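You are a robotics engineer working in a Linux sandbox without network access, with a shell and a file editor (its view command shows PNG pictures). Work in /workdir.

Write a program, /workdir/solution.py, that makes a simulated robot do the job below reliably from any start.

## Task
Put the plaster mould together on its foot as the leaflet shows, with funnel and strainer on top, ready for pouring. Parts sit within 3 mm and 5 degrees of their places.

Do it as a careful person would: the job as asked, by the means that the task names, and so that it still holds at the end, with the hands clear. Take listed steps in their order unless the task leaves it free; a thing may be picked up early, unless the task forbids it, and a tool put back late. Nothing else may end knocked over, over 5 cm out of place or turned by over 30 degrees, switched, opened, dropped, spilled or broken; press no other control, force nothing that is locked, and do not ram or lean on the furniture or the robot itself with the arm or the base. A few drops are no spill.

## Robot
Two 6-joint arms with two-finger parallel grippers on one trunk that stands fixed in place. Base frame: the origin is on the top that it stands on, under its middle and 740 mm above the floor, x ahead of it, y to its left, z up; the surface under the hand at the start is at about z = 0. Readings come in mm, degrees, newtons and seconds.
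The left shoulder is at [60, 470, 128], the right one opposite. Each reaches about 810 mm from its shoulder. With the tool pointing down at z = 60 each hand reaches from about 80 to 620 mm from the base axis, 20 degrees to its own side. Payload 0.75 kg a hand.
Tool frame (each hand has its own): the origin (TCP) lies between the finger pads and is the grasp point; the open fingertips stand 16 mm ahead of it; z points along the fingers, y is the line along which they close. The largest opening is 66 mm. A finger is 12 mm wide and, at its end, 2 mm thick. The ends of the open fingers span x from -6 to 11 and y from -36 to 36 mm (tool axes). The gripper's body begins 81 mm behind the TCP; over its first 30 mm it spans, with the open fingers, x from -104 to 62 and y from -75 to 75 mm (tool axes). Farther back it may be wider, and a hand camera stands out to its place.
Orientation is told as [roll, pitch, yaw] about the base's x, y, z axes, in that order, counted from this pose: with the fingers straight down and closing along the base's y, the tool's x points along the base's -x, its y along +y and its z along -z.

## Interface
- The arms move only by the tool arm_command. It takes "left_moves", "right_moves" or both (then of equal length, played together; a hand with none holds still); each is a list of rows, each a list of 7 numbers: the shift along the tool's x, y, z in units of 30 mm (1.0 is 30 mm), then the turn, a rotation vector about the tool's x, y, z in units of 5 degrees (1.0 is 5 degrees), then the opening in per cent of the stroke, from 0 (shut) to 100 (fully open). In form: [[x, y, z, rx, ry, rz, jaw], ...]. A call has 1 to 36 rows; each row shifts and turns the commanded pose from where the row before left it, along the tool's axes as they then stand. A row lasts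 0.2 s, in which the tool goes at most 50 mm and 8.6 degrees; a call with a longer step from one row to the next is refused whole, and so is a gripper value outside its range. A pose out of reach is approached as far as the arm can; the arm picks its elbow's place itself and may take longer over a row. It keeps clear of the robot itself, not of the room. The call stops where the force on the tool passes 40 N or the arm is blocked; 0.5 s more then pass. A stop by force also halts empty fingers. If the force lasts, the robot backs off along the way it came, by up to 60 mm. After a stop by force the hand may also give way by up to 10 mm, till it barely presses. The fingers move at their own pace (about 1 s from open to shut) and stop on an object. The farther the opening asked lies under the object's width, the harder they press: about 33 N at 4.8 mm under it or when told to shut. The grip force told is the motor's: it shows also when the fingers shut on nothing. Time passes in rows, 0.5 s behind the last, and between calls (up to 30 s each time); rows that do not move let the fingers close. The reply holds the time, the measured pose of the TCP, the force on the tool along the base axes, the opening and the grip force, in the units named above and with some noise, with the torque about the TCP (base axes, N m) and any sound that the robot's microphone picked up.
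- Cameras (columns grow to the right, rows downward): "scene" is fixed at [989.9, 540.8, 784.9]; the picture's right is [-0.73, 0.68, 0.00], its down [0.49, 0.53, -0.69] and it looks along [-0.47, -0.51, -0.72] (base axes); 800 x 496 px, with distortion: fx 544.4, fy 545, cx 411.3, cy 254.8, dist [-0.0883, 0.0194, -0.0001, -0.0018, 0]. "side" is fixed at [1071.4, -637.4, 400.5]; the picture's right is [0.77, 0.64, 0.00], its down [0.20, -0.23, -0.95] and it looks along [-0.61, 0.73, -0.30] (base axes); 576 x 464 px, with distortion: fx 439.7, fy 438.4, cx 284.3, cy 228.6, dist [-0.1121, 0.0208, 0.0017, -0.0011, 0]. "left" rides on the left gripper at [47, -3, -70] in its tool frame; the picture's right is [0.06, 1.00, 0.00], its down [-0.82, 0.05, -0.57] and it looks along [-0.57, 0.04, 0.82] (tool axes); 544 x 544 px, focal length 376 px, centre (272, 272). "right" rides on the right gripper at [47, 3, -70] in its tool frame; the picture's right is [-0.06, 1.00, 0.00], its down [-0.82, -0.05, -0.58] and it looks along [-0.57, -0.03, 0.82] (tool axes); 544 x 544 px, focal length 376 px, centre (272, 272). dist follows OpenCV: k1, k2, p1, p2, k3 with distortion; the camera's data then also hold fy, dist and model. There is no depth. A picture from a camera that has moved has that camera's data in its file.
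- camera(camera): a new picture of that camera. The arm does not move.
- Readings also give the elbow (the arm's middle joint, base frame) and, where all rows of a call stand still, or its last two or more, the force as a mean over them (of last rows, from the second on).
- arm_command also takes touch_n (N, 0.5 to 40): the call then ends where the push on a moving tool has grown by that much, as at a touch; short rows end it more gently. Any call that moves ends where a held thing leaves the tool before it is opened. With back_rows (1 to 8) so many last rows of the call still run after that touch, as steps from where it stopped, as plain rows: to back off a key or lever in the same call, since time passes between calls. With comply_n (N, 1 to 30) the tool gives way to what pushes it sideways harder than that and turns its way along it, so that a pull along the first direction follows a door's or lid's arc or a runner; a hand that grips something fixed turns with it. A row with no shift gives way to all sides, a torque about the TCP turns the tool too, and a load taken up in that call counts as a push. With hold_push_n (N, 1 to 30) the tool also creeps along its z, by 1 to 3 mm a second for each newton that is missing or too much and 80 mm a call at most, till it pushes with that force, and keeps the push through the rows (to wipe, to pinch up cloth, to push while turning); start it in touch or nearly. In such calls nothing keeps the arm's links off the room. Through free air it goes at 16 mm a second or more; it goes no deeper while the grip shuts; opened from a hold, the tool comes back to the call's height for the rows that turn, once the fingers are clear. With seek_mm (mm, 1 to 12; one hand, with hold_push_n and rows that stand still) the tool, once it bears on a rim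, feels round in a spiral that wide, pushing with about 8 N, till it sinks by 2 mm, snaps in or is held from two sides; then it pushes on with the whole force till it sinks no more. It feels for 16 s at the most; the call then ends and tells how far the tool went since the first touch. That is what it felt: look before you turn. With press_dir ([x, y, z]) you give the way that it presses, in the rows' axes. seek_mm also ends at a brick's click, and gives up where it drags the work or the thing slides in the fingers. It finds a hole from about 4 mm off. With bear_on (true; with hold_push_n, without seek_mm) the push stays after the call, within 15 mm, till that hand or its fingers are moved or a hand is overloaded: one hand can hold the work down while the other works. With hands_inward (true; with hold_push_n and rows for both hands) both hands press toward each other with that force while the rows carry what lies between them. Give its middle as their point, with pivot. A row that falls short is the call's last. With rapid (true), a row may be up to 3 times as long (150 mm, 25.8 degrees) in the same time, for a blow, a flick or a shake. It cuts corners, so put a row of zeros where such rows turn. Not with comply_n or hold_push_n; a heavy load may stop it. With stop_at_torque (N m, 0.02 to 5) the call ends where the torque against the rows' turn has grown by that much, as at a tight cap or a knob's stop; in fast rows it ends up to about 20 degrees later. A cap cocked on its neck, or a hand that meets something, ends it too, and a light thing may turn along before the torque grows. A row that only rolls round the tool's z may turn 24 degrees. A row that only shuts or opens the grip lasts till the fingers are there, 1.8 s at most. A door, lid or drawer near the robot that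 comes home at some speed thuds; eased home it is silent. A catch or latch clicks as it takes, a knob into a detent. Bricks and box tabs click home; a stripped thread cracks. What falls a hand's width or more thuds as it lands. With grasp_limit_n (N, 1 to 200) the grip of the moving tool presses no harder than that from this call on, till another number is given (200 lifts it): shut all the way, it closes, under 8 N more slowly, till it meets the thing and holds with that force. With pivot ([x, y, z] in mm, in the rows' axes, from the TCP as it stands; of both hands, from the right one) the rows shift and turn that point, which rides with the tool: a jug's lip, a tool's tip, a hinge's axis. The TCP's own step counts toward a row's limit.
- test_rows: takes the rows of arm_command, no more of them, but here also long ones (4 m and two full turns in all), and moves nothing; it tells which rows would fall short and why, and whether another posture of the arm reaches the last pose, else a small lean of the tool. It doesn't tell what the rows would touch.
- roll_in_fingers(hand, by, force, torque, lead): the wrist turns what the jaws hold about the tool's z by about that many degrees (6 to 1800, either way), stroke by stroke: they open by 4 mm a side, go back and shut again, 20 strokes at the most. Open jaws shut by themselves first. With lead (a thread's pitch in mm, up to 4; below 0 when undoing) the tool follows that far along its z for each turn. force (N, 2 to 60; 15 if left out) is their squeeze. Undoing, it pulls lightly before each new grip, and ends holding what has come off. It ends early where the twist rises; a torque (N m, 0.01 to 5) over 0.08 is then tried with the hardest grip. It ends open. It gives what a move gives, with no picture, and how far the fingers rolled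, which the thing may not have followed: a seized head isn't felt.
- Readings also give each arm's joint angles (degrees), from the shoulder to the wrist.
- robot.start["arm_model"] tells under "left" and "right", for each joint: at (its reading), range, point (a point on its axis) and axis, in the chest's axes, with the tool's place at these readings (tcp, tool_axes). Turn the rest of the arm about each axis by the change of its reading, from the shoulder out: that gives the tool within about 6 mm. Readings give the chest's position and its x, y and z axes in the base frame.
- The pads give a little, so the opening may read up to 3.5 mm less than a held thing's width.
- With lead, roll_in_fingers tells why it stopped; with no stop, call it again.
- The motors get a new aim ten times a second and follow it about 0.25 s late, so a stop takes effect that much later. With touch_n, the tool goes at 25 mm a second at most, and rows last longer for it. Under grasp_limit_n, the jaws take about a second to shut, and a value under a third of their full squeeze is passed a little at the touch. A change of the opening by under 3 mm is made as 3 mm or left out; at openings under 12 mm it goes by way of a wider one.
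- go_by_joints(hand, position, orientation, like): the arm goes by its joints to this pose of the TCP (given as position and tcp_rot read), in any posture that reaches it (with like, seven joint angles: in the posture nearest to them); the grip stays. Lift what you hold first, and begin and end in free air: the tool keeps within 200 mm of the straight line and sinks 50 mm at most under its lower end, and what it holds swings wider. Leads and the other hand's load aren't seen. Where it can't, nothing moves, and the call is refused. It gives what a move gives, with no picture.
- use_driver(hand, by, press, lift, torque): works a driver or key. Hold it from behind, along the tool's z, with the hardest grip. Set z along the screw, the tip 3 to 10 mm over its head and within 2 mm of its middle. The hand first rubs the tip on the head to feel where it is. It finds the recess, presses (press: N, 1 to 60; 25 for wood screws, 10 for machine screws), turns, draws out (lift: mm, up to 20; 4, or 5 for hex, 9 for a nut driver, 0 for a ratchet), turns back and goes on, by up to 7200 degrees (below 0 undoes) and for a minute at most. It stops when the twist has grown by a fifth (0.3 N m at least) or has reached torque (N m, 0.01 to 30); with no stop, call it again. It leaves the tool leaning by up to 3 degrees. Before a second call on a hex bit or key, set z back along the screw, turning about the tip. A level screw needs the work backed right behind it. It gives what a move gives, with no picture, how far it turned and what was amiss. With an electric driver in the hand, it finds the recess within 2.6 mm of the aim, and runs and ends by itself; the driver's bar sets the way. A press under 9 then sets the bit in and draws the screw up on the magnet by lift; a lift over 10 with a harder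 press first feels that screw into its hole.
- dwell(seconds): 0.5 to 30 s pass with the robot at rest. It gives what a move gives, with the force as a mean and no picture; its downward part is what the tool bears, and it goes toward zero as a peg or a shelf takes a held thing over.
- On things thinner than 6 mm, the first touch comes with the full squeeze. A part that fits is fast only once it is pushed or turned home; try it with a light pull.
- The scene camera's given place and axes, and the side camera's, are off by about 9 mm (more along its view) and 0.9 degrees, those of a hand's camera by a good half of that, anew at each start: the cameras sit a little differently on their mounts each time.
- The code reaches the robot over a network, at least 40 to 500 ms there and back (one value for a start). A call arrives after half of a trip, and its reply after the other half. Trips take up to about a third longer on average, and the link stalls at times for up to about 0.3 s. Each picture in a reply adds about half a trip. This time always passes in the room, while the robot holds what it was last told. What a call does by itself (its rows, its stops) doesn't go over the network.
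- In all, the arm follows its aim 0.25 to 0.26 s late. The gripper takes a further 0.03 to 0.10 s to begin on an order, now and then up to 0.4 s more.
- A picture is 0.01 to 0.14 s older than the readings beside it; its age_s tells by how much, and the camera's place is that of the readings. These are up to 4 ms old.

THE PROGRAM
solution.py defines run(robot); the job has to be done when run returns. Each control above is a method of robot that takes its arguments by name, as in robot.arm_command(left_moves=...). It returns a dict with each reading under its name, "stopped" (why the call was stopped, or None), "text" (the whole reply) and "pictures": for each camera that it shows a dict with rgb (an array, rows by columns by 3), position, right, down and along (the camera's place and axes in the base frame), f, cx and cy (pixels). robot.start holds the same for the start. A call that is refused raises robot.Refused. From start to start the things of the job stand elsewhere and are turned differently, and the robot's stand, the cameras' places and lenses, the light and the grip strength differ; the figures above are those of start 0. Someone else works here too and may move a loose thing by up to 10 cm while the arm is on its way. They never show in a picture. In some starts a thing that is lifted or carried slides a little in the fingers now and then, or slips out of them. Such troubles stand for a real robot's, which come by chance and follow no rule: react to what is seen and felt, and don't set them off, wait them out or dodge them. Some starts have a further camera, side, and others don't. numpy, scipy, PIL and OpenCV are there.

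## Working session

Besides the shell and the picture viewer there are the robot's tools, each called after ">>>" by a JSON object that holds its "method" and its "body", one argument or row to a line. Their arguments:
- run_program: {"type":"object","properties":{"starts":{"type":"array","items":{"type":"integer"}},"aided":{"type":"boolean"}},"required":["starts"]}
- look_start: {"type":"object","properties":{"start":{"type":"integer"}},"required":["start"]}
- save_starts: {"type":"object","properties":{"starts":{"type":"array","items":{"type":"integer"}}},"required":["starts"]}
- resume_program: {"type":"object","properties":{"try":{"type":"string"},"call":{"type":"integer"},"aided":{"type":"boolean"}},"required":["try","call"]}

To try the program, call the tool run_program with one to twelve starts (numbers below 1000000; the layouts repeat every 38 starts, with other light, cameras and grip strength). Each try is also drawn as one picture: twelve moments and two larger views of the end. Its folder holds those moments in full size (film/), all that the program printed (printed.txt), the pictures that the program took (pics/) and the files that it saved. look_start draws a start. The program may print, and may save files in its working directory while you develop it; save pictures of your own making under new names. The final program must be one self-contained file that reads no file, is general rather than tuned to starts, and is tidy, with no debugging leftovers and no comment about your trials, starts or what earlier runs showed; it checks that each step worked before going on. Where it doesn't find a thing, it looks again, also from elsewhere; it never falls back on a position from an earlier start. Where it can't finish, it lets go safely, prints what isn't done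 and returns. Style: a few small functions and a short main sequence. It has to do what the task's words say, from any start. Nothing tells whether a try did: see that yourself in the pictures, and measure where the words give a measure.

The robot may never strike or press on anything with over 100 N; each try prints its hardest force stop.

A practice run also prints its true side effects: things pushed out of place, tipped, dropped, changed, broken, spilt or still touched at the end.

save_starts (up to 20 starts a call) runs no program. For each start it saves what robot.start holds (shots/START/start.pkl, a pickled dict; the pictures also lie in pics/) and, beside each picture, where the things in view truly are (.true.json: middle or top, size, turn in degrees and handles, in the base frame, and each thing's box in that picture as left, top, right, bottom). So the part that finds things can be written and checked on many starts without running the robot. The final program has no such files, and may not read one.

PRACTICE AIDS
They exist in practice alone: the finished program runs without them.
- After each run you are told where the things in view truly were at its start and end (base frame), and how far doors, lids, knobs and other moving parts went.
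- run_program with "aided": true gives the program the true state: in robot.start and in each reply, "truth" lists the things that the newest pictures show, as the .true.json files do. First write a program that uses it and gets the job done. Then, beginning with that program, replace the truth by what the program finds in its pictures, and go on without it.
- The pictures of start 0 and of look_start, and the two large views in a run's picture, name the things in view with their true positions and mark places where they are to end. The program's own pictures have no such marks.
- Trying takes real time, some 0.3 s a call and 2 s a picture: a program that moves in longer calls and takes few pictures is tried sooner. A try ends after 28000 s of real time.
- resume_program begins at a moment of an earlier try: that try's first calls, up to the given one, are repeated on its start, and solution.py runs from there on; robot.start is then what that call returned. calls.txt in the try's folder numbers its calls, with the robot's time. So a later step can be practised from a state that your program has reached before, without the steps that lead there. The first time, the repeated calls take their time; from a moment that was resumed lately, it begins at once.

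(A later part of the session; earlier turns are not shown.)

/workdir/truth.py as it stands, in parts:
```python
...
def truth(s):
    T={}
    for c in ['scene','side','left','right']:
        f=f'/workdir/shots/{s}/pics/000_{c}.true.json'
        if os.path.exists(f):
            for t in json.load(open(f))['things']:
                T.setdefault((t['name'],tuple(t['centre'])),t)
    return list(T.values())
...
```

```bash
cd /workdir && cat src/55_grips.py src/60_look.py src/70_skills.py src/90_main.py
```

```text
# ---------------------------------------------------------------- choosing grips and routes

Grip = namedtuple("Grip", "pose width cost seats")
Route = namedtuple("Route", "cost hand grip goal kind")
STAND_OFF = 45


def pinches(frames, leans, depth, width, cost=0.0, seats=True):
    """Grips that come along the z of each frame, close along its y and lean about that. The
    fingertips go depth beyond the frame's origin."""
    return [Grip(frame @ turn("y", lean) @ turn("z", flip) @ shift(-3.6, 0, depth - 16), width,
                 cost + (lean / 30) ** 2, seats) for frame in frames for lean in leans for flip in (0, 180)]


def across(azimuth, radius, z):
    """A frame that looks down on a part and closes along its radius."""
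    return turn("z", azimuth) @ shift(radius, 0, z) @ turn("x", 180) @ turn("z", 90)


def astride(azimuth, radius, z):
    """A frame that looks down on a lug or handle and closes across it."""
    return turn("z", azimuth) @ shift(radius, 0, z) @ turn("y", 180)


GRIPS = {
    WALL: pinches([across(0, 30.6, 83)], range(-45, 46, 9), 9, 32)
    + pinches([across(a, 30.6, 83) for a in (-18, 18)], range(-36, 37, 9), 9, 32, 0.3),
    HOOP: pinches([astride(a, 64, 9) for a in (0, 180)], range(-9, 55, 9), 4, 12.4),
    COLLAR: pinches([across(a, 0, 20) for a in range(0, 360, 15)], (0, 12, 24, 36, 48), 4, 58),
    FUNNEL: pinches([across(a, 39, 60) for a in range(0, 360, 15)], range(-48, 49, 12), 6, 4)
    + pinches([across(a, 0, 9) @ turn("x", 180) for a in range(0, 360, 30)], (0, 20, 40), 4, 26.8, seats=False),
    STRAINER: pinches([astride(0, 58, 18)], range(-36, 55, 9), 3, 11.8),
}


def opening_for(width):
    return np.minimum(width + 15, FULL_OPENING)


def grip_costs(hand, shape, poses, grips, obstacles, entry=shift()):
    """What it costs to hold a shape at each of the poses by each of the grips; inf where the hand
    cannot get there, stand off from there, or reach the entry to there."""
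    grasps, openings = np.array([grip.pose for grip in grips]), opening_for(np.array([grip.width for grip in grips]))
    poses = np.array(poses)[:, None]
    tools = poses @ grasps
    joints = hand.joints(np.array([tools, tools @ shift(z=-STAND_OFF), shift(z=25) @ tools, poses @ entry @ grasps]))
    margin = joint_margin(joints).min(0)
    floors = (poses[..., 2, :3] @ shape.hull.T).min(-1) + poses[..., 2, 3]
    tips = tools[..., 2, :] @ (3.6, 0, 16, 1) - 5 * abs(tools[..., 2, 0]) - (openings / 2 + 2) * abs(tools[..., 2, 1])
    costs = np.where((margin > 0) & (tips > floors + 1), np.maximum(0, 1 - margin / 12), np.inf)
    rows, columns = np.nonzero(np.isfinite(costs))
    bare = copy.copy(hand)
    bare.load = None
    for first in range(0, len(rows), 200):
        row, column = rows[first:first + 200], columns[first:first + 200]
        gap = np.minimum(*(clearance(bare, stage[row, column], openings[column], obstacles) for stage in joints[:2]))
        costs[row, column] += np.where(gap > 4, np.maximum(0, 1 - gap / 20), np.inf)
    return costs


def pair_costs(hand, shape, grips, costs, poses, obstacles):
    """For each pose, the cheapest of the grips with their costs that also holds the shape there."""
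    usable = np.flatnonzero(np.isfinite(costs))
    if not len(usable) or not len(poses):
        return np.full(len(poses), np.inf), [None] * len(poses)
    totals = grip_costs(hand, shape, poses, [grips[k] for k in usable], obstacles) + costs[usable]
    return totals.min(1), [grips[k] for k in usable[totals.argmin(1)]]


def stages(bench, thing):
    """The poses at which a thing may change grips, with what each costs: standing on the bare
    table, or for the funnel, which has to be turned over, in the air between the hands."""
    if thing.shape is FUNNEL:
        places = [(x, bench.middle + y, z) for x in (370, 440, 560) for y in (-160, -80, 0, 80, 160) for z in (140, 200, 260)]
        turns = [turn("z", yaw) @ turn("y", 90) @ turn("z", spin) for yaw in (-120, -90, -60, 60, 90, 120) for spin in (0, 90, 180, 270)]
    else:
        places = [(*spot, 0) for spot in bench.spots]
        turns = [turn("z", yaw) @ thing.shape.rests[0] for yaw in range(0, 360, 15)]
    others = bench.obstacles(None, [thing])[:, :3]
    room = apply(turns[0], thing.shape.hull)
    places = [place for place in places if norm((others - place)[:, :2], axis=1)[others[:, 2] > place[2] - 70].min(initial=999)
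              > norm(room[:, :2], axis=1).max() + 18]
    places = sorted(places, key=lambda place: norm(place[:2] - bench.built[0].pivot[:2]) + 0.5 * norm(place - thing.pivot))[:24]
    return ([shift(*place) @ pose for place in places for pose in turns],
            np.repeat([1.2 + rank / 40 + place[2] / 150 for rank, place in enumerate(places)], len(turns)))


def plan(bench, thing, seat, holder=None):
    """The cheapest route for a thing: straight into its seat, or by way of a change of grips."""
    shape, grips, still = thing.shape, GRIPS[thing.shape], bench.obstacles(None, [thing])
    own = np.array([grip.cost for grip in grips])
    if holder:
        starts = [(holder, [holder.grip._replace(pose=holder.grasp)], np.array([holder.grip.cost]))]
    else:
        starts = [(hand, grips, own + grip_costs(hand, shape, [thing.pose], grips,
                                                 bench.obstacles(hand, [thing]) if hand.other.load else still)[0])
                  for hand in bench.hands if not hand.load]

    def seating(hand, choice):
        costs = grip_costs(hand, shape, seat.poses, choice, still, seat.entry[0])
        return np.where([grip.seats for grip in choice], costs, np.inf)

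    routes = []
    for hand, choice, costs in starts:
        totals = seating(hand, choice) + costs
        goal, k = np.unravel_index(totals.argmin(), totals.shape)
        routes.append(Route(totals[goal, k], hand, choice[k], seat.poses[goal], "seat"))
    if min(route.cost for route in routes) > (50 if holder and holder.grip.seats else 2.2):
        poses, detours = stages(bench, thing)
        rests = {hand: pair_costs(hand, shape, grips, own + seating(hand, grips).min(0), poses, still)[0]
                 for hand in bench.hands}
        for hand, choice, costs in starts if poses else ():
            firsts, chosen = pair_costs(hand, shape, choice, costs, poses, still)
            rest = rests[hand.other] if shape is FUNNEL else np.minimum(np.minimum(*rests.values()), 20)
            k = (firsts + detours + rest).argmin()
            routes.append(Route(firsts[k] + detours[k] + rest[k], hand, chosen[k], poses[k],
                                "air" if shape is FUNNEL else "table"))
    best = min(routes, key=lambda route: route.cost)
    if not np.isfinite(best.cost):
        raise Trouble(f"no grip takes the {shape.name} to its place")
    return best


# ---------------------------------------------------------------- looking

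PARTS = {FOOT: 1, WALL: 3, HOOP: 1, COLLAR: 1, FUNNEL: 1, STRAINER: 1}
LEVEL = np.array([15, 15, 6, 0.3, 0.3, 8])


def missing(bench):
    return [shape for shape, count in PARTS.items() if sum(thing.shape is shape for thing in bench.things) < count]


def levelled(thing):
    """The thing's pose with the tilt taken out, if it stands on either end."""
    axis = thing.pose[:3, 2] * np.sign(thing.pose[2, 2])
    return nudged(thing.pose, np.r_[0, 0, 0, np.degrees(np.cross(axis, UP))], thing.pivot)


def survey_view(bench, hand):
    """Adds the parts that the hand sees from where it is, and levels its camera on those that stand."""
    view = hand.view()
    found = find_parts(view, missing(bench), bench.things, bench.middle)
    for thing in sorted(found, key=lambda thing: -thing.score):
        if thing.shape in missing(bench) and all(norm(thing.pivot - old.pivot) > 40 for old in bench.things):
            bench.things.append(thing)
    standing = [thing for thing in found if thing.shape not in (HOOP, STRAINER) and abs(thing.pose[2, 2]) > 0.99]
    if standing:
        view.sd = np.array([2, 2, 2, 2, 2, 0.3])
        for thing in found:
            thing.sd = LEVEL if thing in standing else loose(thing.shape)
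        priors = [view.pose] + [levelled(thing) if thing in standing else thing.pose for thing in found]
        adjust([view], found, (3, 3, 2, 2), priors)
        hand.believe(view)
    return view


def survey(bench, near=None):
    """Looks down on the table from place after place, till no part is missing."""
    stations = [(400, y) for y in (-20, -290, 290, -430, 430, -150, 150)]
    if near is not None:
        stations = [tuple(near[:2] - (50, 0))] + sorted(stations, key=lambda place: norm(place - near[:2]))
    stations += [(x, y) for x in (330, 480) for y in (-500, -360, -220, -80, 80, 220, 360, 500)]
    for x, y in stations:
        hand = bench.hands[int(y < 0)]
        poses = [overhead(hand, x - back, y + back * np.sign(y)) for back in (0, 30, 60, 100)]
        travel(bench, hand, next((pose for pose in poses if joint_margin(hand.joints(pose)) > 0), home(hand)))
        view = survey_view(bench, hand)
        if not bench.built and FOOT not in missing(bench):
            bench.built = [thing for thing in bench.things if thing.shape is FOOT]
            foot = bench.built[0]
            foot.pose, foot.sd, bench.middle = shift(*foot.pose[:2, 3]), None, foot.pose[1, 3]
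        bench.spots = sorted({*bench.spots, *bare_spots(view, bench.middle)})
        if not missing(bench):
            return
    raise Trouble("not found: " + ", ".join(shape.name for shape in missing(bench)))


def sight(bench, view, thing, reach, lean=None):
    """Finds a thing anew in a view, up to reach mm from where it is thought to be."""
    before, view.sd = thing.pose, None
    thing.sd = loose(thing.shape, reach) if lean is None else np.r_[reach, reach, reach, lean, lean, lean]
    if track(view, [thing], reach, bench.things) < 0.4:
        thing.pose = before
        return False
    return True


def locate(bench, hand, reach):
    """A view from the hand, placed by the mould in it."""
    view = hand.view()
    view.sd = np.array([5, 5, 5, 2, 2, 1.5])
    for thing in bench.built:
        thing.sd = None
    if track(view, bench.built, reach, bench.things) < 0.35:
        raise Trouble("the mould is not where it was")
    hand.believe(view)
    return view


def watch(bench, hand, reach):
    """Lets the other hand see where the hand's load truly is."""
    if not sight(bench, locate(bench, hand.other, 4), hand.load, reach, lean=2 + reach / 5):
        raise Trouble(f"the {hand.load.shape.name} is not seen in the hand")
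    hand.grasp = inv(hand.load.pose) @ hand.pose


def measure(bench):
    """Fits all built parts anew to a view from each hand."""
    views = [locate(bench, hand, 12) for hand in bench.hands]
    for thing in bench.built[1:]:
        thing.sd = np.array([3, 3, 3, 3, 3, 3.0])
    adjust(views, bench.built, (5, 4, 3, 2, 2))


# ---------------------------------------------------------------- taking and placing

def check_hold(hand):
    if abs(hand.width - hand.grip.width + 1) > max(2.5, 0.2 * hand.grip.width):
        raise Trouble(f"the {hand.load.shape.name} is not in the fingers")


def take(bench, hand, thing, grip):
    """Closes in on a thing under the hand's own camera, grips it and lifts it."""
    hand.opening = FULL_OPENING
    travel(bench, hand, thing.pose @ grip.pose @ shift(z=-STAND_OFF))
    for reach, back in ((25, 28), (8, 0), (3, 0)):
        if not sight(bench, hand.view(), thing, reach):
            raise Trouble(f"the {thing.shape.name} is not where it was")
        hand.opening = opening_for(grip.width) if back == 0 else FULL_OPENING
        goal = thing.pose @ grip.pose @ shift(z=-back)
        if norm(goal[:3, 3] - hand.pose[:3, 3]) > 1.5:
            hand.settle(goal, 1.3)
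    hand.set_opening(0)
    hand.load, hand.grip, hand.grasp = thing, grip, inv(thing.pose) @ hand.pose
    check_hold(hand)
    if hand.other.load is thing:
        let_go(hand.other)
    else:
        hand.slide(shift(z=25) @ hand.pose)
    check_hold(hand)
    if sight(bench, hand.view(), thing, 4, lean=4):
        hand.grasp = inv(thing.pose) @ hand.pose


def let_go(hand):
    hand.set_opening(min(hand.width + 14, FULL_OPENING))
    hand.load = None
    hand.slide(hand.pose @ shift(z=-STAND_OFF), pace=8)


def set_down(bench, hand, goal):
    """Stands the load on the table, lowering it till the arm no longer follows."""
    travel(bench, hand, shift(z=25) @ goal @ hand.grasp)
    check_hold(hand)
    hand.settle(shift(z=10) @ goal @ hand.grasp, 2)
    for height in range(5, -21, -5):
        tool = shift(z=height) @ goal @ hand.grasp
        hand.slide(tool, pace=3)
        if hand.pose[2, 3] > tool[2, 3] + 4.5:
            break
    let_go(hand)


def miss(pose, goal, shape):
    """How far a part at the pose is from the goal, in the goal's axes: mm at its middle, then degrees."""
    step = step_between(np.eye(4), inv(goal) @ pose, shape.middle)
    return step * [1, 1, 1, 1, 1, shape.spin > 0]


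def fit_in(bench, hand, seat, goal):
    """Brings the load to its seat by the entry poses, each corrected by the other hand's view."""
    thing = hand.load
    travel(bench, hand, goal @ seat.entry[0] @ hand.grasp)
    check_hold(hand)
    hand.settle(goal @ seat.entry[0] @ hand.grasp, 2)
    watch(bench, hand, 20)
    for entry in seat.entry[1:]:
        for _ in range(4):
            hand.settle(goal @ entry @ hand.grasp)
            watch(bench, hand, 4)
            off = miss(thing.pose, goal @ entry, thing.shape)
            if norm(off * [1, 1, 0.4, 0.7, 0.7, 0.7]) < (1.3 if entry is seat.entry[-1] else 2.5):
                break
    hand.slide(goal @ shift(z=-2) @ hand.grasp, pace=3)
    watch(bench, hand, 4)
    let_go(hand)


# ---------------------------------------------------------------- the job

Seat = namedtuple("Seat", "poses entry")
STEPS = [(WALL, 120), (WALL, 240), (WALL, 0), (HOOP, 90), (COLLAR, 0), (FUNNEL, 0), (STRAINER, 90)]
SEAT_HEIGHTS = {WALL: 20, HOOP: 86.2, COLLAR: 103.5, FUNNEL: 114, STRAINER: 166.5}
ENTRIES = {WALL: [(35, 0, 24), (9, 0, 16), (0, 0, 14)], HOOP: [(0, 0, 48), (0, 0, 29)], COLLAR: [(0, 0, 30), (0, 0, 11)],
           FUNNEL: [(0, 0, 42), (0, 0, 25)], STRAINER: [(0, 0, 35), (0, 0, 16)]}


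def seat_for(bench, shape, azimuth):
    base = shift(*bench.built[0].pose[:2, 3], SEAT_HEIGHTS[shape])
    outward = shift(0.4 if shape is WALL else 0)
    return Seat([base @ turn("z", azimuth + spin) @ outward for spin in range(0, 360, shape.spin or 15)],
                [shift(*offset) for offset in ENTRIES[shape]])


def install(bench, shape, azimuth):
    seat = seat_for(bench, shape, azimuth)
    loose_ones = [thing for thing in bench.things if thing.shape is shape and thing not in bench.built]
    thing = min(loose_ones, key=lambda thing: norm(thing.pivot - bench.built[0].pivot))
    for _ in range(4):
        route = plan(bench, thing, seat)
        hand = route.hand
        take(bench, hand, thing, route.grip)
        route = plan(bench, thing, seat, hand)
        if route.kind == "table":
            set_down(bench, hand, route.goal)
        elif route.kind == "air":
            travel(bench, hand, route.goal @ hand.grasp)
        else:
            tools = [route.goal @ pose @ hand.grasp for pose in (seat.entry[-1], seat.entry[0], shift())]
            tools.append(tools[-1] @ shift(z=-STAND_OFF))
            hand.other.opening = FULL_OPENING
            travel(bench, hand.other, viewpoint(bench, hand.other, Thing(shape, route.goal @ seat.entry[-1]), tools))
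            locate(bench, hand.other, 25)
            fit_in(bench, hand, seat, route.goal)
            bench.built.append(thing)
            measure(bench)
            return


def run(robot):
    bench = Bench(robot)
    survey(bench)
    for shape, azimuth in STEPS:
        install(bench, shape, azimuth)
    for hand in bench.hands:
        travel(bench, hand, home(hand))
```

```bash
cd /workdir && cat dev/dbg.py dev/lib.py dev/t9.py mk.sh b.sh truth.py mont.py; ls start0/pics
```

```text
# ================= development hooks (not part of the final program)
import pickle, time, traceback, os
np.set_printoptions(suppress=True, precision=1, linewidth=220)
DBG = dict(n=0, truth=[], bench=None, log=[])
_SH={'mould foot':(FOOT,(0,0,15),0),'mould wall':(WALL,(12.6,25.2,45),60),'mould hoop':(HOOP,(0,0,9),0),'pouring collar':(COLLAR,(0,0,15.25),0),'slip funnel':(FUNNEL,(0,0,32),0),'slip strainer':(STRAINER,(26,0,10.5),0)}
def _now(): return max(h.reading['time'] for h in DBG['bench'].hands) if DBG['bench'] else 0
def _say(*a): print('%5.0f'%_now(), *a, flush=True)
def _p(T): return '%s yaw %.1f tilt %.1f'%(T[:3,3], bearing(T[:,0]), tilt_of(T))
def _shot(view, things, tag):
    k=1.5; im=cv2.resize(view.rgb,None,fx=k,fy=k,interpolation=cv2.INTER_CUBIC)
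    for t in things:
        for q in view.project(apply(t.pose,visible_edges(view,t,DBG['bench'].things)[:,:3]))*k+0.25:
            cv2.circle(im,tuple(np.round(q*16).astype(int).tolist()),12,(0,255,0),-1,cv2.LINE_AA,4)
    cv2.imwrite('d%03d_%s.jpg'%(view.number,tag),im[...,::-1],[1,88])
def _hook(name, after=None, before=None, owner=None):
    old = getattr(owner,name) if owner else globals()[name]
    def new(*a, **k):
        if before: before(*a, **k)
        r = old(*a, **k)
        if after: after(r, *a, **k)
        return r
    setattr(owner,name,new) if owner else globals().__setitem__(name,new)
class _Spy:
    def __init__(s, robot): s._r=robot; s.start=robot.start; s.Refused=robot.Refused; s.calls=0
    def __getattr__(s, name):
        def call(**k):
            r=getattr(s._r,name)(**k); s.calls+=1; DBG['calls']=s.calls
            if 'truth' in r: DBG['truth']=r['truth']
            if r.get('stopped'): _say('STOPPED',name,r['stopped'])
            for l in r.get('text','').split('\n'):
                if 'sound' in l or 'heard' in l: _say('SOUND',l)
            if name=='camera': DBG['pic']=r['pictures'][k['camera']]
            return r
        return call
def _view(v,hand):
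    DBG['n']+=1; v.number=DBG['n']
    DBG['log'].append(dict(n=v.number,call=DBG['calls'],side=hand.side,pose=v.pose,read=v.read_pose,lever=v.lever,truth=DBG['truth'],meta={k:x for k,x in DBG['pic'].items() if k!='rgb'},
        blockers=[(b.shape.width,b.shape.margin,b.pose) for b in v.blockers],things=[(t.shape.name,t.pose,t in DBG['bench'].built,t is hand.load,t is hand.other.load) for t in DBG['bench'].things]))
def _truth(thing):
    c=[t for t in DBG['truth'] if t['name'] in _SH and _SH[t['name']][0] is thing.shape]
    if not c: return ''
    sh,mid,y=_SH[c[0]['name']]; p=apply(thing.pose@turn('z',-y),mid); t=min(c,key=lambda t:norm(t['centre']-p))
    f=[t for t in DBG['truth'] if t['name']=='mould foot']; b=DBG['bench'].built
    o=np.subtract(f[0]['centre'],b[0].pivot) if f and b else 0
    return 'est-true %s yaw %.1f truetilt %s'%(p+o-t['centre'], wrap(bearing(thing.pose[:,0])-y-t['yaw'],sh.spin) if sh.spin else 0, t['tilt'])
_hook('__init__',lambda r,b,robot: DBG.update(bench=b),owner=Bench)
_hook('view',_view,owner=Hand)
_hook('survey_view',lambda v,b,h:(_shot(v,b.things,'survey'),_say('survey',v.number,h.side,h.error,[t.shape.name for t in b.things])))
_hook('survey',lambda r,b,*a,**k:[_say('   ',t.shape.name,_p(t.pose),'%.2f'%t.score,_truth(t)) for t in b.things if t not in b.built[1:]]+[_say('spots',len(b.spots))])
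def _sight(r,b,v,t,reach,*a,**k):
    _shot(v,[t],'sight'); _say(' sight',v.number,t.shape.name,'%.2f'%t.score,'moved',step_between(DBG['was'],t.pose,t.pivot),_truth(t))
_hook('sight',_sight,lambda b,v,t,*a,**k: DBG.update(was=t.pose))
def _locate(v,b,h,reach,*a,**k):
    if reach>5: _shot(v,b.built,'locate'); _say(' locate',v.number,h.side,h.error,[round(t.score,2) for t in b.built])
_hook('locate',_locate)
_hook('plan',lambda r,b,t,*a,**k:_say('PLAN',t.shape.name,r.kind,r.hand.side,'cost %.2f'%r.cost,'grip',r.grip.pose[:3,3],'lean %.0f'%(180-tilt_of(r.grip.pose)),'goal',_p(r.goal),'call',DBG.get('calls')))
_hook('set_opening',lambda r,h,o:_say(' jaw',h.side,'%.0f'%o,'->',h.width),owner=Hand)
_hook('watch',lambda r,b,h,*a,**k:_say('   at',(inv(b.built[0].pose)@h.load.pose)[:3,3],'yaw %.1f tilt %.1f'%(bearing(h.load.pose[:,0]),tilt_of(h.load.pose)),'w',h.width,'trim',h.trim,'F',h.reading[h.side+'_contact_force']))
_hook('measure',lambda r,b,*a,**k:[_say('  built',t.shape.name,_p(inv(b.built[0].pose)@t.pose),'%.2f'%t.score,_truth(t)) for t in b.built[1:]])
_hook('__init__',lambda r,e,*a:_say('TROUBLE',*a),owner=Trouble)
_run=run
def run(robot):
    t0=time.process_time()
    try: _run(_Spy(robot))
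    except Exception: traceback.print_exc()
    pickle.dump(DBG['log'],open('log.pkl','wb')); _say('END cpu %.0f'%(time.process_time()-t0),'views',DBG['n'])
import sys,glob,pickle,time
sys.path.insert(0,'/workdir')
from truth import truth,start
from mont import mont
for f in sorted(glob.glob('/workdir/src/[1-8]*.py')): exec(compile(open(f).read(),f,'exec'))
SH={'mould foot':(FOOT,(0,0,15),0),'mould wall':(WALL,(12.6,25.2,45),60),'mould hoop':(HOOP,(0,0,9),0),'pouring collar':(COLLAR,(0,0,15.25),0),'slip funnel':(FUNNEL,(0,0,32),0),'slip strainer':(STRAINER,(26,0,10.5),0)}
def tthing(t):
    sh,c,y=SH[t['name']]
    R=turn('z',t['yaw'])@turn('x',180 if t['tilt']>170 else 0)
    return Thing(sh,shift(*t['centre'])@R@shift(*-np.array(c))@turn('z',y))
def tthings(tr,flat=True): return [tthing(t) for t in tr if t['name'] in SH and (not flat or t['tilt'] in(0,180))]
def overlay(view,things,size=None,crop=True,col=(0,255,0)):
    U=[view.project(apply(t.pose,visible_edges(view,t,things)[:,:3])) for t in things];uv=np.vstack(U)
    if size and crop and len(uv): c=(uv.min(0)+uv.max(0))/2;k=size/((uv.max(0)-uv.min(0)).max()+24);S=(size,size)
    else: k=(size or view.size[0])/view.size[0];c=(view.size-1)/2;S=tuple((view.size*k).astype(int).tolist())
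    o=np.array(S)/2-k*c
    im=cv2.warpAffine(view.rgb,np.array([[k,0,o[0]],[0,k,o[1]]]),S,flags=cv2.INTER_CUBIC)
    for q in uv*k+o: cv2.circle(im,tuple(np.round(q*16).astype(int).tolist()),11,col,-1,cv2.LINE_AA,4)
    return im
def readpose(r,side): return shift(*r[side+'_position'])@make_pose(Rotation.from_euler('xyz',r[side+'_tcp_rot'],degrees=True).as_matrix()@np.diag([-1.,1,-1]),(0,0,0))
np.set_printoptions(suppress=True,linewidth=200,precision=2)
from lib import *
exec(open('../src/90_main.py').read())
class Rb:
    def camera(s,camera): return s.r
for s in [42,39,72]:
    st,L=pickle.load(open(f'../runs/010_start{s}/log.pkl','rb'));rb=Rb();rb.start=st;b=Bench(rb);H={h.side:h for h in b.hands}
    b.middle=[t for t in truth(s%38) if t['name']=='mould foot'][0]['centre'][1]
    for side,r,rd in [L[k] for k in (5,4,1,3,0,2)]:
        rb.r=r;H[side].reading=rd;v=survey_view(b,H[side]);b.spots=sorted({*b.spots,*bare_spots(v,b.middle)});print(side,H[side].error,[t.shape.name for t in b.things],len(b.spots))
    print(np.array(b.spots)[::4].tolist())
    b.built=[t for t in b.things if t.shape is FOOT]
    for sh,az in STEPS:
        seat=seat_for(b,sh,az);t=min([t for t in b.things if t.shape is sh and t not in b.built],key=lambda t:norm(t.pivot-b.built[0].pivot));t0=time.time()
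        try: r=plan(b,t,seat);print(sh.name,r.kind,r.hand.side,'%.2f'%r.cost,r.goal[:3,3],'%.1fs'%(time.time()-t0))
        except Trouble as e: print(e)
        t.pose=seat.poses[0];b.built.append(t)
#!/bin/bash
cd /workdir; cat src/[1-9]*.py dev/dbg.py "$@" > solution.py; python -c "import ast;ast.parse(open('solution.py').read())"
#!/bin/bash
cat "$@" > /workdir/solution.py
import json,os,pickle
def truth(s):
    T={}
    for c in ['scene','side','left','right']:
        f=f'/workdir/shots/{s}/pics/000_{c}.true.json'
        if os.path.exists(f):
            for t in json.load(open(f))['things']:
                T.setdefault((t['name'],tuple(t['centre'])),t)
    return list(T.values())
def start(s): return pickle.load(open(f'/workdir/shots/{s}/start.pkl','rb'))
import sys
from PIL import Image, ImageDraw
def mont(ims,out,cols=3,scale=1,labels=None):
    ims=[Image.open(m) if isinstance(m,str) else (m if isinstance(m,Image.Image) else Image.fromarray(m)) for m in ims]
    ims=[m.convert('RGB').resize((int(m.width*scale),int(m.height*scale)),Image.LANCZOS) for m in ims]
    w=max(m.width for m in ims);h=max(m.height for m in ims)
    W=Image.new('RGB',(w*min(cols,len(ims)),h*((len(ims)+cols-1)//cols)))
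    for i,m in enumerate(ims):
        if labels: ImageDraw.Draw(m).text((4,4),str(labels[i]),fill=(255,0,255))
        W.paste(m,((i%cols)*w,(i//cols)*h))
    W.save(out)
if __name__=='__main__':
    mont(sys.argv[4:],sys.argv[1],int(sys.argv[2]),float(sys.argv[3]),[s.split('/')[-1] for s in sys.argv[4:]])
000_left.json
000_left.png
000_right.json
000_right.png
000_scene.json
000_scene.png
000_side.json
000_side.png
```

View /workdir/start0/pics/000_scene.png

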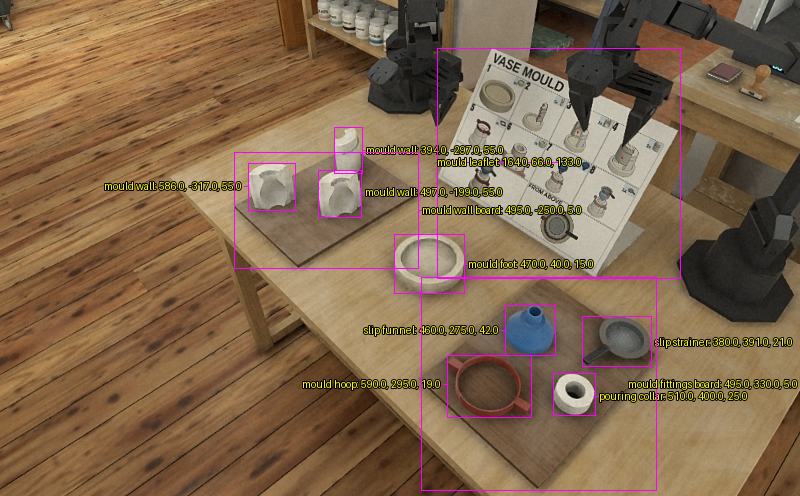

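```bash
cd /workdir && python - <<'E'
from truth import truth
for s in range(38):
    T=truth(s)
    f=[t for t in T if t['name']=='mould foot'][0]['centre'][1]
    print(s,int(f),' '.join('%s(%d,%d|%d|%d)'%(t['name'].split()[1][:3],t['centre'][0],t['centre'][1]-f,t['yaw'],t['tilt']) for t in sorted(T,key=lambda t:t['name']) if t['name'] in('mould wall','mould hoop','pouring collar','slip funnel','slip strainer')))
E
./mk.sh
```

```text
0 40 hoo(590,255|100|0) wal(586,-357|-174|0) wal(497,-239|-170|0) wal(394,-337|50|0) col(510,360|90|0) fun(460,235|180|180) str(380,351|-11|0)
1 90 hoo(590,255|100|0) wal(520,-390|70|0) wal(497,-239|-170|0) wal(394,-337|50|0) col(510,360|90|0) fun(460,235|180|180) str(328,362|111|21)
2 40 hoo(590,255|100|0) wal(563,-385|55|0) wal(497,-239|-170|0) wal(394,-337|50|0) col(510,360|90|0) fun(460,235|180|180) str(330,382|100|19)
3 -58 hoo(590,253|100|0) wal(591,-344|105|0) wal(497,-241|-170|0) wal(394,-339|50|0) col(510,358|90|0) fun(460,233|180|180) str(352,338|93|0)
4 -10 hoo(613,392|90|9) wal(591,-342|105|0) wal(497,-239|-170|0) wal(394,-337|50|0) col(510,360|90|0) fun(460,235|180|180) str(353,422|64|16)
5 -10 hoo(590,255|100|0) wal(564,-392|-56|0) wal(497,-239|-170|0) wal(394,-337|50|0) col(510,360|90|0) fun(460,235|180|180) str(290,344|123|11)
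6 -10 hoo(590,255|100|0) wal(520,-382|77|0) wal(503,-246|-171|0) wal(399,-342|49|0) col(510,360|90|0) fun(460,235|180|180) str(379,410|-28|13)
7 -10 hoo(590,255|100|0) wal(518,-371|-157|0) wal(497,-239|-170|0) wal(394,-337|50|0) col(510,360|90|0) fun(460,235|180|180) str(360,433|92|13)
8 -10 hoo(590,255|100|0) wal(514,-389|-17|0) wal(497,-239|-170|0) wal(394,-337|50|0) col(510,360|90|0) fun(460,235|180|180) str(386,386|141|0)
9 -10 hoo(591,257|101|0) wal(519,-380|-102|0) wal(497,-239|-170|0) wal(394,-337|50|0) col(510,361|91|0) fun(461,236|-179|180) str(340,368|-98|0)
10 -10 hoo(590,255|100|0) wal(591,-342|105|0) wal(497,-239|-170|0) wal(394,-337|50|0) col(510,360|90|0) fun(460,235|180|180) str(370,412|66|0)
11 -60 hoo(590,255|100|0) wal(594,-377|-137|0) wal(497,-239|-170|0) wal(394,-337|50|0) col(510,360|90|0) fun(460,235|180|180) str(329,386|-173|0)
12 -10 hoo(590,255|100|0) wal(560,-382|163|0) wal(497,-239|-170|0) wal(394,-337|50|0) col(510,360|90|0) fun(460,235|180|180) str(354,325|97|0)
13 -10 hoo(590,255|100|0) wal(576,-393|-155|0) wal(504,-248|-171|0) wal(399,-343|49|0) col(510,360|90|0) fun(460,235|180|180) str(347,397|53|0)
14 -10 hoo(590,255|100|0) wal(541,-396|-169|0) wal(502,-242|-170|0) wal(399,-339|50|0) col(510,360|90|0) fun(460,235|-180|180) str(315,339|159|14)
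15 -10 hoo(632,346|117|0) wal(611,-387|-134|0) wal(497,-239|-170|0) wal(394,-337|50|0) col(510,360|90|0) fun(460,235|180|180) str(298,372|173|11)
16 -10 hoo(590,255|100|0) wal(558,-469|159|90) wal(497,-239|-170|0) wal(394,-337|50|0) col(510,360|90|0) fun(460,235|180|180) str(384,382|65|0)
17 -10 hoo(592,259|98|0) wal(591,-342|105|0) wal(497,-239|-170|0) wal(394,-337|50|0) col(515,366|88|0) fun(461,243|178|180) str(366,429|-104|9)
18 90 hoo(590,255|100|0) wal(606,-393|53|0) wal(510,-389|78|0) wal(394,-337|50|0) col(510,360|90|0) fun(460,235|180|180) str(332,407|115|0)
19 -13 hoo(619,368|82|0) wal(576,-471|24|89) wal(497,-236|-170|0) wal(394,-334|50|0) col(510,363|90|0) fun(460,238|180|180) str(404,378|93|0)
20 -10 hoo(590,255|100|0) wal(537,-391|-175|0) wal(497,-239|-170|0) wal(394,-337|50|0) col(510,360|90|0) fun(460,235|180|180) str(357,394|93|0)
21 -10 hoo(590,255|100|0) wal(597,-397|-159|0) wal(497,-239|-170|0) wal(394,-337|50|0) col(510,360|90|0) fun(460,235|180|180) str(359,368|176|0)
22 -10 hoo(590,255|100|0) wal(520,-406|176|0) wal(500,-245|-170|0) wal(397,-343|50|0) col(510,360|90|0) fun(460,235|180|180) str(354,407|52|0)
23 -10 hoo(635,323|4|0) wal(548,-400|-137|0) wal(497,-239|-170|0) wal(394,-337|50|0) col(510,360|90|0) fun(460,235|180|180) str(336,387|-158|0)
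24 40 hoo(590,255|100|0) wal(523,-367|14|0) wal(497,-239|-170|0) wal(394,-337|50|0) col(510,360|90|0) fun(460,235|180|180) str(346,411|-116|10)
25 -60 hoo(590,255|100|0) wal(591,-342|105|0) wal(497,-239|-170|0) wal(394,-337|50|0) col(510,360|90|0) fun(460,235|180|180) str(395,424|108|15)
26 90 hoo(590,255|100|0) wal(569,-390|-94|0) wal(497,-239|-170|0) wal(394,-337|50|0) col(510,360|90|0) fun(460,235|180|180) str(301,342|-86|10)
27 -10 hoo(590,255|100|0) wal(563,-403|-165|0) wal(497,-239|-170|0) wal(394,-337|50|0) col(510,360|90|0) fun(460,235|180|180) str(342,365|93|0)
28 -13 hoo(590,258|100|0) wal(522,-374|50|0) wal(497,-236|-170|0) wal(394,-334|50|0) col(510,363|90|0) fun(460,238|180|180) str(325,364|75|12)
29 -10 hoo(590,255|100|0) wal(614,-404|-170|0) wal(497,-239|-170|0) wal(394,-337|50|0) col(510,360|90|0) fun(460,235|180|180) str(346,427|107|14)
30 40 hoo(590,255|100|0) wal(557,-399|19|0) wal(497,-239|-170|0) wal(394,-337|50|0) col(510,360|90|0) fun(460,235|180|180) str(368,396|-70|0)
31 -10 hoo(590,255|100|0) wal(567,-473|1|89) wal(497,-239|-170|0) wal(394,-337|50|0) col(510,360|90|0) fun(460,235|180|180) str(314,404|71|12)
32 -10 hoo(590,255|100|0) wal(567,-394|109|0) wal(497,-239|-170|0) wal(394,-337|50|0) col(510,360|90|0) fun(460,235|180|180) str(343,354|77|0)
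33 -10 hoo(597,262|101|0) wal(538,-384|-155|0) wal(497,-239|-170|0) wal(394,-337|50|0) col(515,366|91|0) fun(467,240|-179|180) str(368,409|-117|11)
34 40 hoo(590,255|100|0) wal(544,-467|-31|89) wal(497,-239|-170|0) wal(394,-337|50|0) col(510,360|90|0) fun(460,235|180|180) str(370,412|48|0)
35 90 hoo(590,255|100|0) wal(591,-342|105|0) wal(497,-382|3|0) wal(394,-337|50|0) col(510,360|90|0) fun(460,235|180|180) str(301,364|-134|12)
36 40 hoo(632,339|71|0) wal(505,-388|155|0) wal(497,-239|-170|0) wal(394,-337|50|0) col(510,360|90|0) fun(460,235|180|180) str(336,421|149|20)
37 -60 hoo(590,255|100|0) wal(594,-381|128|0) wal(497,-239|-170|0) wal(394,-337|50|0) col(510,360|90|0) fun(460,235|180|180) str(373,373|69|0)
```

>>> {"method": "run_program", "body": {
  "starts": [10],
  "aided": true
}}

```text
start 10: the program ran to its end; ended at 223 s after 101 calls; force stops 0; side effects: vm wall2 is still touched; picture: runs/011_start10/film.png
truly, at the start (base frame, mm): mould foot middle [470.0, -10.0, 15.0], turned 90.0 degrees; mould wall middle [591.0, -352.0, 55.0], turned 105.0 degrees; mould wall middle [497.0, -249.0, 55.0], turned -170.0 degrees; mould wall middle [394.0, -347.0, 55.0], turned 50.0 degrees; mould hoop middle [590.0, 245.0, 19.0], turned 100.0 degrees; pouring collar middle [510.0, 350.0, 25.0], turned 90.0 degrees; slip funnel middle [460.0, 225.0, 42.0], turned 180.0 degrees; slip strainer middle [370.0, 402.0, 21.0], turned 66.0 degrees; mould leaflet middle [171.0, -2.0, 133.0], turned 88.0 degrees; mould fittings board middle [495.0, 280.0, 5.0], turned 90.0 degrees; mould wall board middle [495.0, -300.0, 5.0], turned 90.0 degrees
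truly, at the end (base frame, mm): mould foot middle [470.0, -10.0, 15.0], turned 90.0 degrees; mould wall middle [591.0, -352.0, 55.0], turned 105.0 degrees; mould wall middle [457.0, 17.0, 65.0], turned 51.0 degrees; mould wall middle [471.0, -32.0, 90.0], turned 179.0 degrees; mould hoop middle [590.0, 245.0, 19.0], turned 100.0 degrees; pouring collar middle [510.0, 350.0, 25.0], turned 90.0 degrees; slip funnel middle [460.0, 225.0, 42.0], turned 180.0 degrees; slip strainer middle [370.0, 402.0, 21.0], turned 66.0 degrees; mould fittings board middle [495.0, 280.0, 5.0], turned 90.0 degrees; mould wall board middle [495.0, -300.0, 5.0], turned 90.0 degrees; mould leaflet middle [171.0, -2.0, 133.0], turned 88.0 degrees
ft [ -6.8 -19.5 -14.6   4.6  -1.5   1.5] [0.69, 0.54]
  166  locate 21 right [ 0.8 -0.2  3.2 -0.  -0.9 -1. ] [0.84, 0.51]
  166   built wall [-1.6 -0.8 22.9] yaw 119.5 tilt 0.7 0.58 est-true [-1.5 -0.7  2.9] yaw 0.5 truetilt 0
  166 PLAN wall seat right cost 2.32 grip [28.7 10.7 90.8] lean 18 goal [473.4 -22.8  20. ] yaw -120.0 tilt 0.0 call 70
  179  sight 22 wall 0.78 moved [-0.2  3.7  9.3  0.4  1.2 -1.2] est-true [-3.7  9.3  5.1] yaw -2.6 truetilt 0
  184  sight 23 wall 0.78 moved [ 0.  -0.2  0.3 -0.1  0.3 -0.1] est-true [-3.7  9.2  5.5] yaw -2.7 truetilt 0
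  186  sight 24 wall 0.78 moved [ 1.  -0.3 -0.1  0.  -0.2 -0. ] est-true [-2.7  8.9  5.3] yaw -2.7 truetilt 0
  189  jaw right 0 -> 31.0
  191  sight 25 wall 0.77 moved [ 0.4 -0.5  0.5  0.4  0.2 -0.5] est-true [-2.4  8.7  5. ] yaw -3.2 truetilt 1
  191 PLAN wall seat right cost 1.54 grip [30.2 11.2 89.2] lean 18 goal [473.4 -22.8  20. ] yaw -120.0 tilt 0.0 call 82
  194  locate 26 left [ -6.6 -20.7 -14.9   4.3  -2.    0.8] [0.77, 0.47]
  206  sight 27 wall 0.81 moved [ 2.  -6.3 -3.4  0.4 -1.1  3.8] est-true [ 1.4 -0.1  0.8] yaw 0.8 truetilt 1
  206    at [-17.9 -36.8  39.1] yaw -116.2 tilt 1.0 w 31.0 trim [-0.5 -1.7  1.8] F [-8.3, -9.6, -4.4]
  210  sight 28 wall 0.81 moved [-0.7  0.  -0.9  0.3 -0.5 -0.2] est-true [0.5 0.6 0. ] yaw 0.7 truetilt 0
  210    at [-4.5 -8.  36.2] yaw -120.3 tilt 0.4 w 31.0 trim [-0.4 -1.7  2.2] F [15.4, 19.2, 1.9]
  216  sight 29 wall 0.80 moved [-1.8 -1.2 -0.4  0.8 -1.2 -0.3] est-true [-0.4 -0.7 -0.2] yaw 0.8 truetilt 0
  216    at [-0.8 -0.9 37.4] yaw -120.2 tilt 1.5 w 31.0 trim [ 0.1 -1.6 -0.8] F [-5.1, -6.2, -5.2]
  223  sight 30 wall 0.37 moved [ 0.  0.  0. -0.  0. -0.] est-true [-12.1  -9.4 -20. ] yaw 0.9 truetilt 5
  223 TROUBLE the wall is not seen in the hand
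Traceback (most recent call last):
  File "solution.py", line 1255, in run
    try: _run(_Spy(robot))
         ~~~~^^^^^^^^^^^^^
  File "solution.py", line 1187, in run
    install(bench, shape, azimuth)
    ~~~~~~~^^^^^^^^^^^^^^^^^^^^^^^
  File "solution.py", line 1177, in install
    fit_in(bench, hand, seat, route.goal)
    ~~~~~~^^^^^^^^^^^^^^^^^^^^^^^^^^^^^^^
  File "solution.py", line 1133, in fit_in
    watch(bench, hand, 4)
    ~~~~~^^^^^^^^^^^^^^^^
  File "solution.py", line 1210, in new
    r = old(*a, **k)
  File "solution.py", line 1056, in watch
    raise Trouble(f"the {hand.load.shape.name} is not seen in the hand")
<run_path>.Trouble: the wall is not seen in the hand
  223 END cpu 14 views 30
```

```bash
cd /workdir && cat runs/011_start10/printed.txt | head -70; ls runs/011_start10 | head -60
```

```text
   12 survey 1 right [-0.4  0.  -0.3 -0.2 -1.5  0. ] ['hoop', 'foot']
   18 survey 2 right [-0.5  0.2 -0.5 -0.6 -2.1  0. ] ['hoop', 'foot', 'wall', 'wall', 'wall']
   32 survey 3 left [-1.2 -0.7 -0.6  1.9 -3.4  0. ] ['hoop', 'foot', 'wall', 'wall', 'wall', 'collar', 'funnel', 'strainer']
   32     hoop [601.5 231.3   1.2] yaw 108.3 tilt 0.6 0.77 est-true [ 7.9 -1.2 -8.8] yaw 8.3 truetilt 0
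   32     foot [473.6 -22.5   0. ] yaw 0.0 tilt 0.0 0.67 est-true [0. 0. 0.] yaw 0.0 truetilt 0
   32     wall [ 618.5 -369.9    4.9] yaw 163.6 tilt 0.1 0.88 est-true [-3.6  0.9 -5.1] yaw -1.4 truetilt 0
   32     wall [ 404.9 -380.     5.8] yaw 108.7 tilt 0.2 0.87 est-true [-3.2  5.6 -4.2] yaw -1.3 truetilt 0
   32     wall [ 508.4 -231.5    5.4] yaw -111.5 tilt 0.0 0.81 est-true [-0.9  3.2 -4.6] yaw -1.5 truetilt 0
   32     collar [504.2 356.8  -0.5] yaw 0.0 tilt 0.0 0.86 est-true [ -9.4  19.3 -10.2] yaw 0.0 truetilt 0
   32     funnel [456.3 231.   61.7] yaw 180.0 tilt 179.8 0.83 est-true [ -7.4  18.4 -12.3] yaw 0.0 truetilt 180
   32     strainer [352.8 383.5   0.5] yaw 77.8 tilt 0.5 0.80 est-true [-15.2  19.4 -10.2] yaw 11.8 truetilt 0
   32 spots 13
   32 PLAN wall table right cost 2.11 grip [30.6  3.6 90. ] lean 0 goal [ 334.4 -134.8    0. ] yaw 30.0 tilt 0.0 call 8
   47  sight 4 wall 0.81 moved [-1.2  4.3  5.3 -0.3  0.2  0.3] est-true [-2.2  7.5  0.8] yaw -1.2 truetilt 0
   51  sight 5 wall 0.80 moved [-0.  -0.5 -0.1 -0.1 -0.  -0. ] est-true [-2.2  7.   0.6] yaw -1.2 truetilt 0
   53  sight 6 wall 0.74 moved [-0.   0.6 -0.  -0.1 -0.  -0.1] est-true [-2.2  7.6  0.6] yaw -1.3 truetilt 0
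   56  jaw right 0 -> 30.4
   58  sight 7 wall 0.73 moved [ 1.1 -0.1  0.5  0.8 -0.1 -2.3] est-true [-1.9  8.7  0.6] yaw -1.6 truetilt 1
   58 PLAN wall table right cost 2.08 grip [29.9  2.5 86.3] lean 1 goal [ 334.4 -134.8    0. ] yaw 30.0 tilt 0.0 call 19
   77  jaw right 44 -> 44.1
   79 PLAN wall seat right cost 0.81 grip [30.6 -0.  90.9] lean 27 goal [473.4 -22.1  20. ] yaw 120.0 tilt 0.0 call 27
   92  sight 8 wall 0.79 moved [ 1.3 -6.7  1.5 -2.2  0.3 -0.5] est-true [0.3 1.8 2.3] yaw -2.5 truetilt 0
   96  sight 9 wall 0.75 moved [ 0.6  0.9 -0.5  0.  -0.1 -0.1] est-true [0.9 2.7 1.8] yaw -2.6 truetilt 0
   98  sight 10 wall 0.72 moved [-0.1  0.7 -0.1 -0.  -0.1 -0.1] est-true [0.8 3.4 1.7] yaw -2.7 truetilt 0
  101  jaw right 0 -> 31.0
  103  sight 11 wall 0.78 moved [ 0.4 -0.6  0.3 -0.1  0.3  2.3] est-true [0.5 3.8 1.1] yaw -2.4 truetilt 0
  103 PLAN wall seat right cost 0.81 grip [29.9 -0.4 89.5] lean 27 goal [473.4 -22.1  20. ] yaw 120.0 tilt 0.0 call 38
  125  locate 12 left [-2.5 -7.6 -6.8  0.7 -4.3  1. ] [0.45]
  136  sight 13 wall 0.85 moved [ 0.5  2.1  5.4 -1.7 -2.3  2.7] est-true [3.4 7.2 4.3] yaw 1.5 truetilt 1
  136    at [-13.3  30.9  50.8] yaw 122.5 tilt 3.0 w 31.0 trim [-1.2 -1.1  1.3] F [3.0, 4.1, -4.1]
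  141  sight 14 wall 0.85 moved [-2.6 -5.1 -2.1  2.6  1.9  0.5] est-true [0.4 2.2 2.3] yaw 1.5 truetilt 3
  141    at [-8.6  4.9 30.8] yaw 120.5 tilt 3.3 w 31.0 trim [-1.3 -1.8  4.1] F [13.3, 18.1, -1.4]
  145  sight 15 wall 0.87 moved [-1.7 -1.7 -2.1 -0.3  0.2  0.1] est-true [-0.7 -0.5  0.4] yaw 2.1 truetilt 1
  145    at [-7.6  5.4 32.5] yaw 120.1 tilt 0.9 w 31.0 trim [-1.  -1.   5.3] F [15.8, 21.8, 0.6]
  151  sight 16 wall 0.86 moved [-0.2 -1.   0.  -0.   0.1  0. ] est-true [-1.  -0.9  0.3] yaw 1.9 truetilt 1
  151    at [-8.   5.  31.4] yaw 119.9 tilt 0.8 w 31.0 trim [-0.5 -0.7  3.2] F [-1.5, -3.7, -7.5]
  154  sight 17 wall 0.86 moved [ 0.7  0.8  0.3 -0.3  0.1 -0.2] est-true [-0.4 -0.   1.1] yaw 1.5 truetilt 0
  154    at [-5.6  7.8 35.2] yaw 119.5 tilt 1.0 w 31.0 trim [-0.7 -1.3  4.7] F [-2.1, -4.3, -7.5]
  158  sight 18 wall 0.86 moved [-1.2  0.3 -0.5  0.3 -0.1  0.2] est-true [-0.6 -0.2  0.5] yaw 2.0 truetilt 0
  158    at [-1.4  0.3 32.4] yaw 120.0 tilt 0.4 w 31.0 trim [-1.6 -1.1  6. ] F [7.7, 10.9, -4.9]
  161  sight 19 wall 0.89 moved [ 1.9 -0.3  0.2  0.2  0.   0.1] est-true [-0.2  0.4  0.5] yaw 2.1 truetilt 0
  161    at [ 0.3  1.1 24.4] yaw 120.1 tilt 0.3 w 31.0 trim [-1.6 -1.1  6. ] F [-1.1, -3.0, -2.1]
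  164  jaw right 45 -> 45.0
  166  locate 20 left [ -6.8 -19.5 -14.6   4.6  -1.5   1.5] [0.69, 0.54]
  166  locate 21 right [ 0.8 -0.2  3.2 -0.  -0.9 -1. ] [0.84, 0.51]
  166   built wall [-1.6 -0.8 22.9] yaw 119.5 tilt 0.7 0.58 est-true [-1.5 -0.7  2.9] yaw 0.5 truetilt 0
  166 PLAN wall seat right cost 2.32 grip [28.7 10.7 90.8] lean 18 goal [473.4 -22.8  20. ] yaw -120.0 tilt 0.0 call 70
  179  sight 22 wall 0.78 moved [-0.2  3.7  9.3  0.4  1.2 -1.2] est-true [-3.7  9.3  5.1] yaw -2.6 truetilt 0
  184  sight 23 wall 0.78 moved [ 0.  -0.2  0.3 -0.1  0.3 -0.1] est-true [-3.7  9.2  5.5] yaw -2.7 truetilt 0
  186  sight 24 wall 0.78 moved [ 1.  -0.3 -0.1  0.  -0.2 -0. ] est-true [-2.7  8.9  5.3] yaw -2.7 truetilt 0
  189  jaw right 0 -> 31.0
  191  sight 25 wall 0.77 moved [ 0.4 -0.5  0.5  0.4  0.2 -0.5] est-true [-2.4  8.7  5. ] yaw -3.2 truetilt 1
  191 PLAN wall seat right cost 1.54 grip [30.2 11.2 89.2] lean 18 goal [473.4 -22.8  20. ] yaw -120.0 tilt 0.0 call 82
  194  locate 26 left [ -6.6 -20.7 -14.9   4.3  -2.    0.8] [0.77, 0.47]
  206  sight 27 wall 0.81 moved [ 2.  -6.3 -3.4  0.4 -1.1  3.8] est-true [ 1.4 -0.1  0.8] yaw 0.8 truetilt 1
  206    at [-17.9 -36.8  39.1] yaw -116.2 tilt 1.0 w 31.0 trim [-0.5 -1.7  1.8] F [-8.3, -9.6, -4.4]
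  210  sight 28 wall 0.81 moved [-0.7  0.  -0.9  0.3 -0.5 -0.2] est-true [0.5 0.6 0. ] yaw 0.7 truetilt 0
  210    at [-4.5 -8.  36.2] yaw -120.3 tilt 0.4 w 31.0 trim [-0.4 -1.7  2.2] F [15.4, 19.2, 1.9]
  216  sight 29 wall 0.80 moved [-1.8 -1.2 -0.4  0.8 -1.2 -0.3] est-true [-0.4 -0.7 -0.2] yaw 0.8 truetilt 0
  216    at [-0.8 -0.9 37.4] yaw -120.2 tilt 1.5 w 31.0 trim [ 0.1 -1.6 -0.8] F [-5.1, -6.2, -5.2]
  223  sight 30 wall 0.37 moved [ 0.  0.  0. -0.  0. -0.] est-true [-12.1  -9.4 -20. ] yaw 0.9 truetilt 5
  223 TROUBLE the wall is not seen in the hand
Traceback (most recent call last):
  File "solution.py", line 1255, in run
    try: _run(_Spy(robot))
         ~~~~^^^^^^^^^^^^^
  File "solution.py", line 1187, in run
    install(bench, shape, azimuth)
    ~~~~~~~^^^^^^^^^^^^^^^^^^^^^^^
  File "solution.py", line 1177, in install
calls.txt
d001_survey.jpg
d002_survey.jpg
d003_survey.jpg
d004_sight.jpg
d005_sight.jpg
d006_sight.jpg
d007_sight.jpg
d008_sight.jpg
d009_sight.jpg
d010_sight.jpg
d011_sight.jpg
d012_locate.jpg
d013_sight.jpg
d014_sight.jpg
d015_sight.jpg
d016_sight.jpg
d017_sight.jpg
d018_sight.jpg
d019_sight.jpg
d020_locate.jpg
d021_locate.jpg
d022_sight.jpg
d023_sight.jpg
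d024_sight.jpg
d025_sight.jpg
d026_locate.jpg
d027_sight.jpg
d028_sight.jpg
d029_sight.jpg
d030_sight.jpg
film
film.png
log.pkl
pics
printed.txt
solution.py
```

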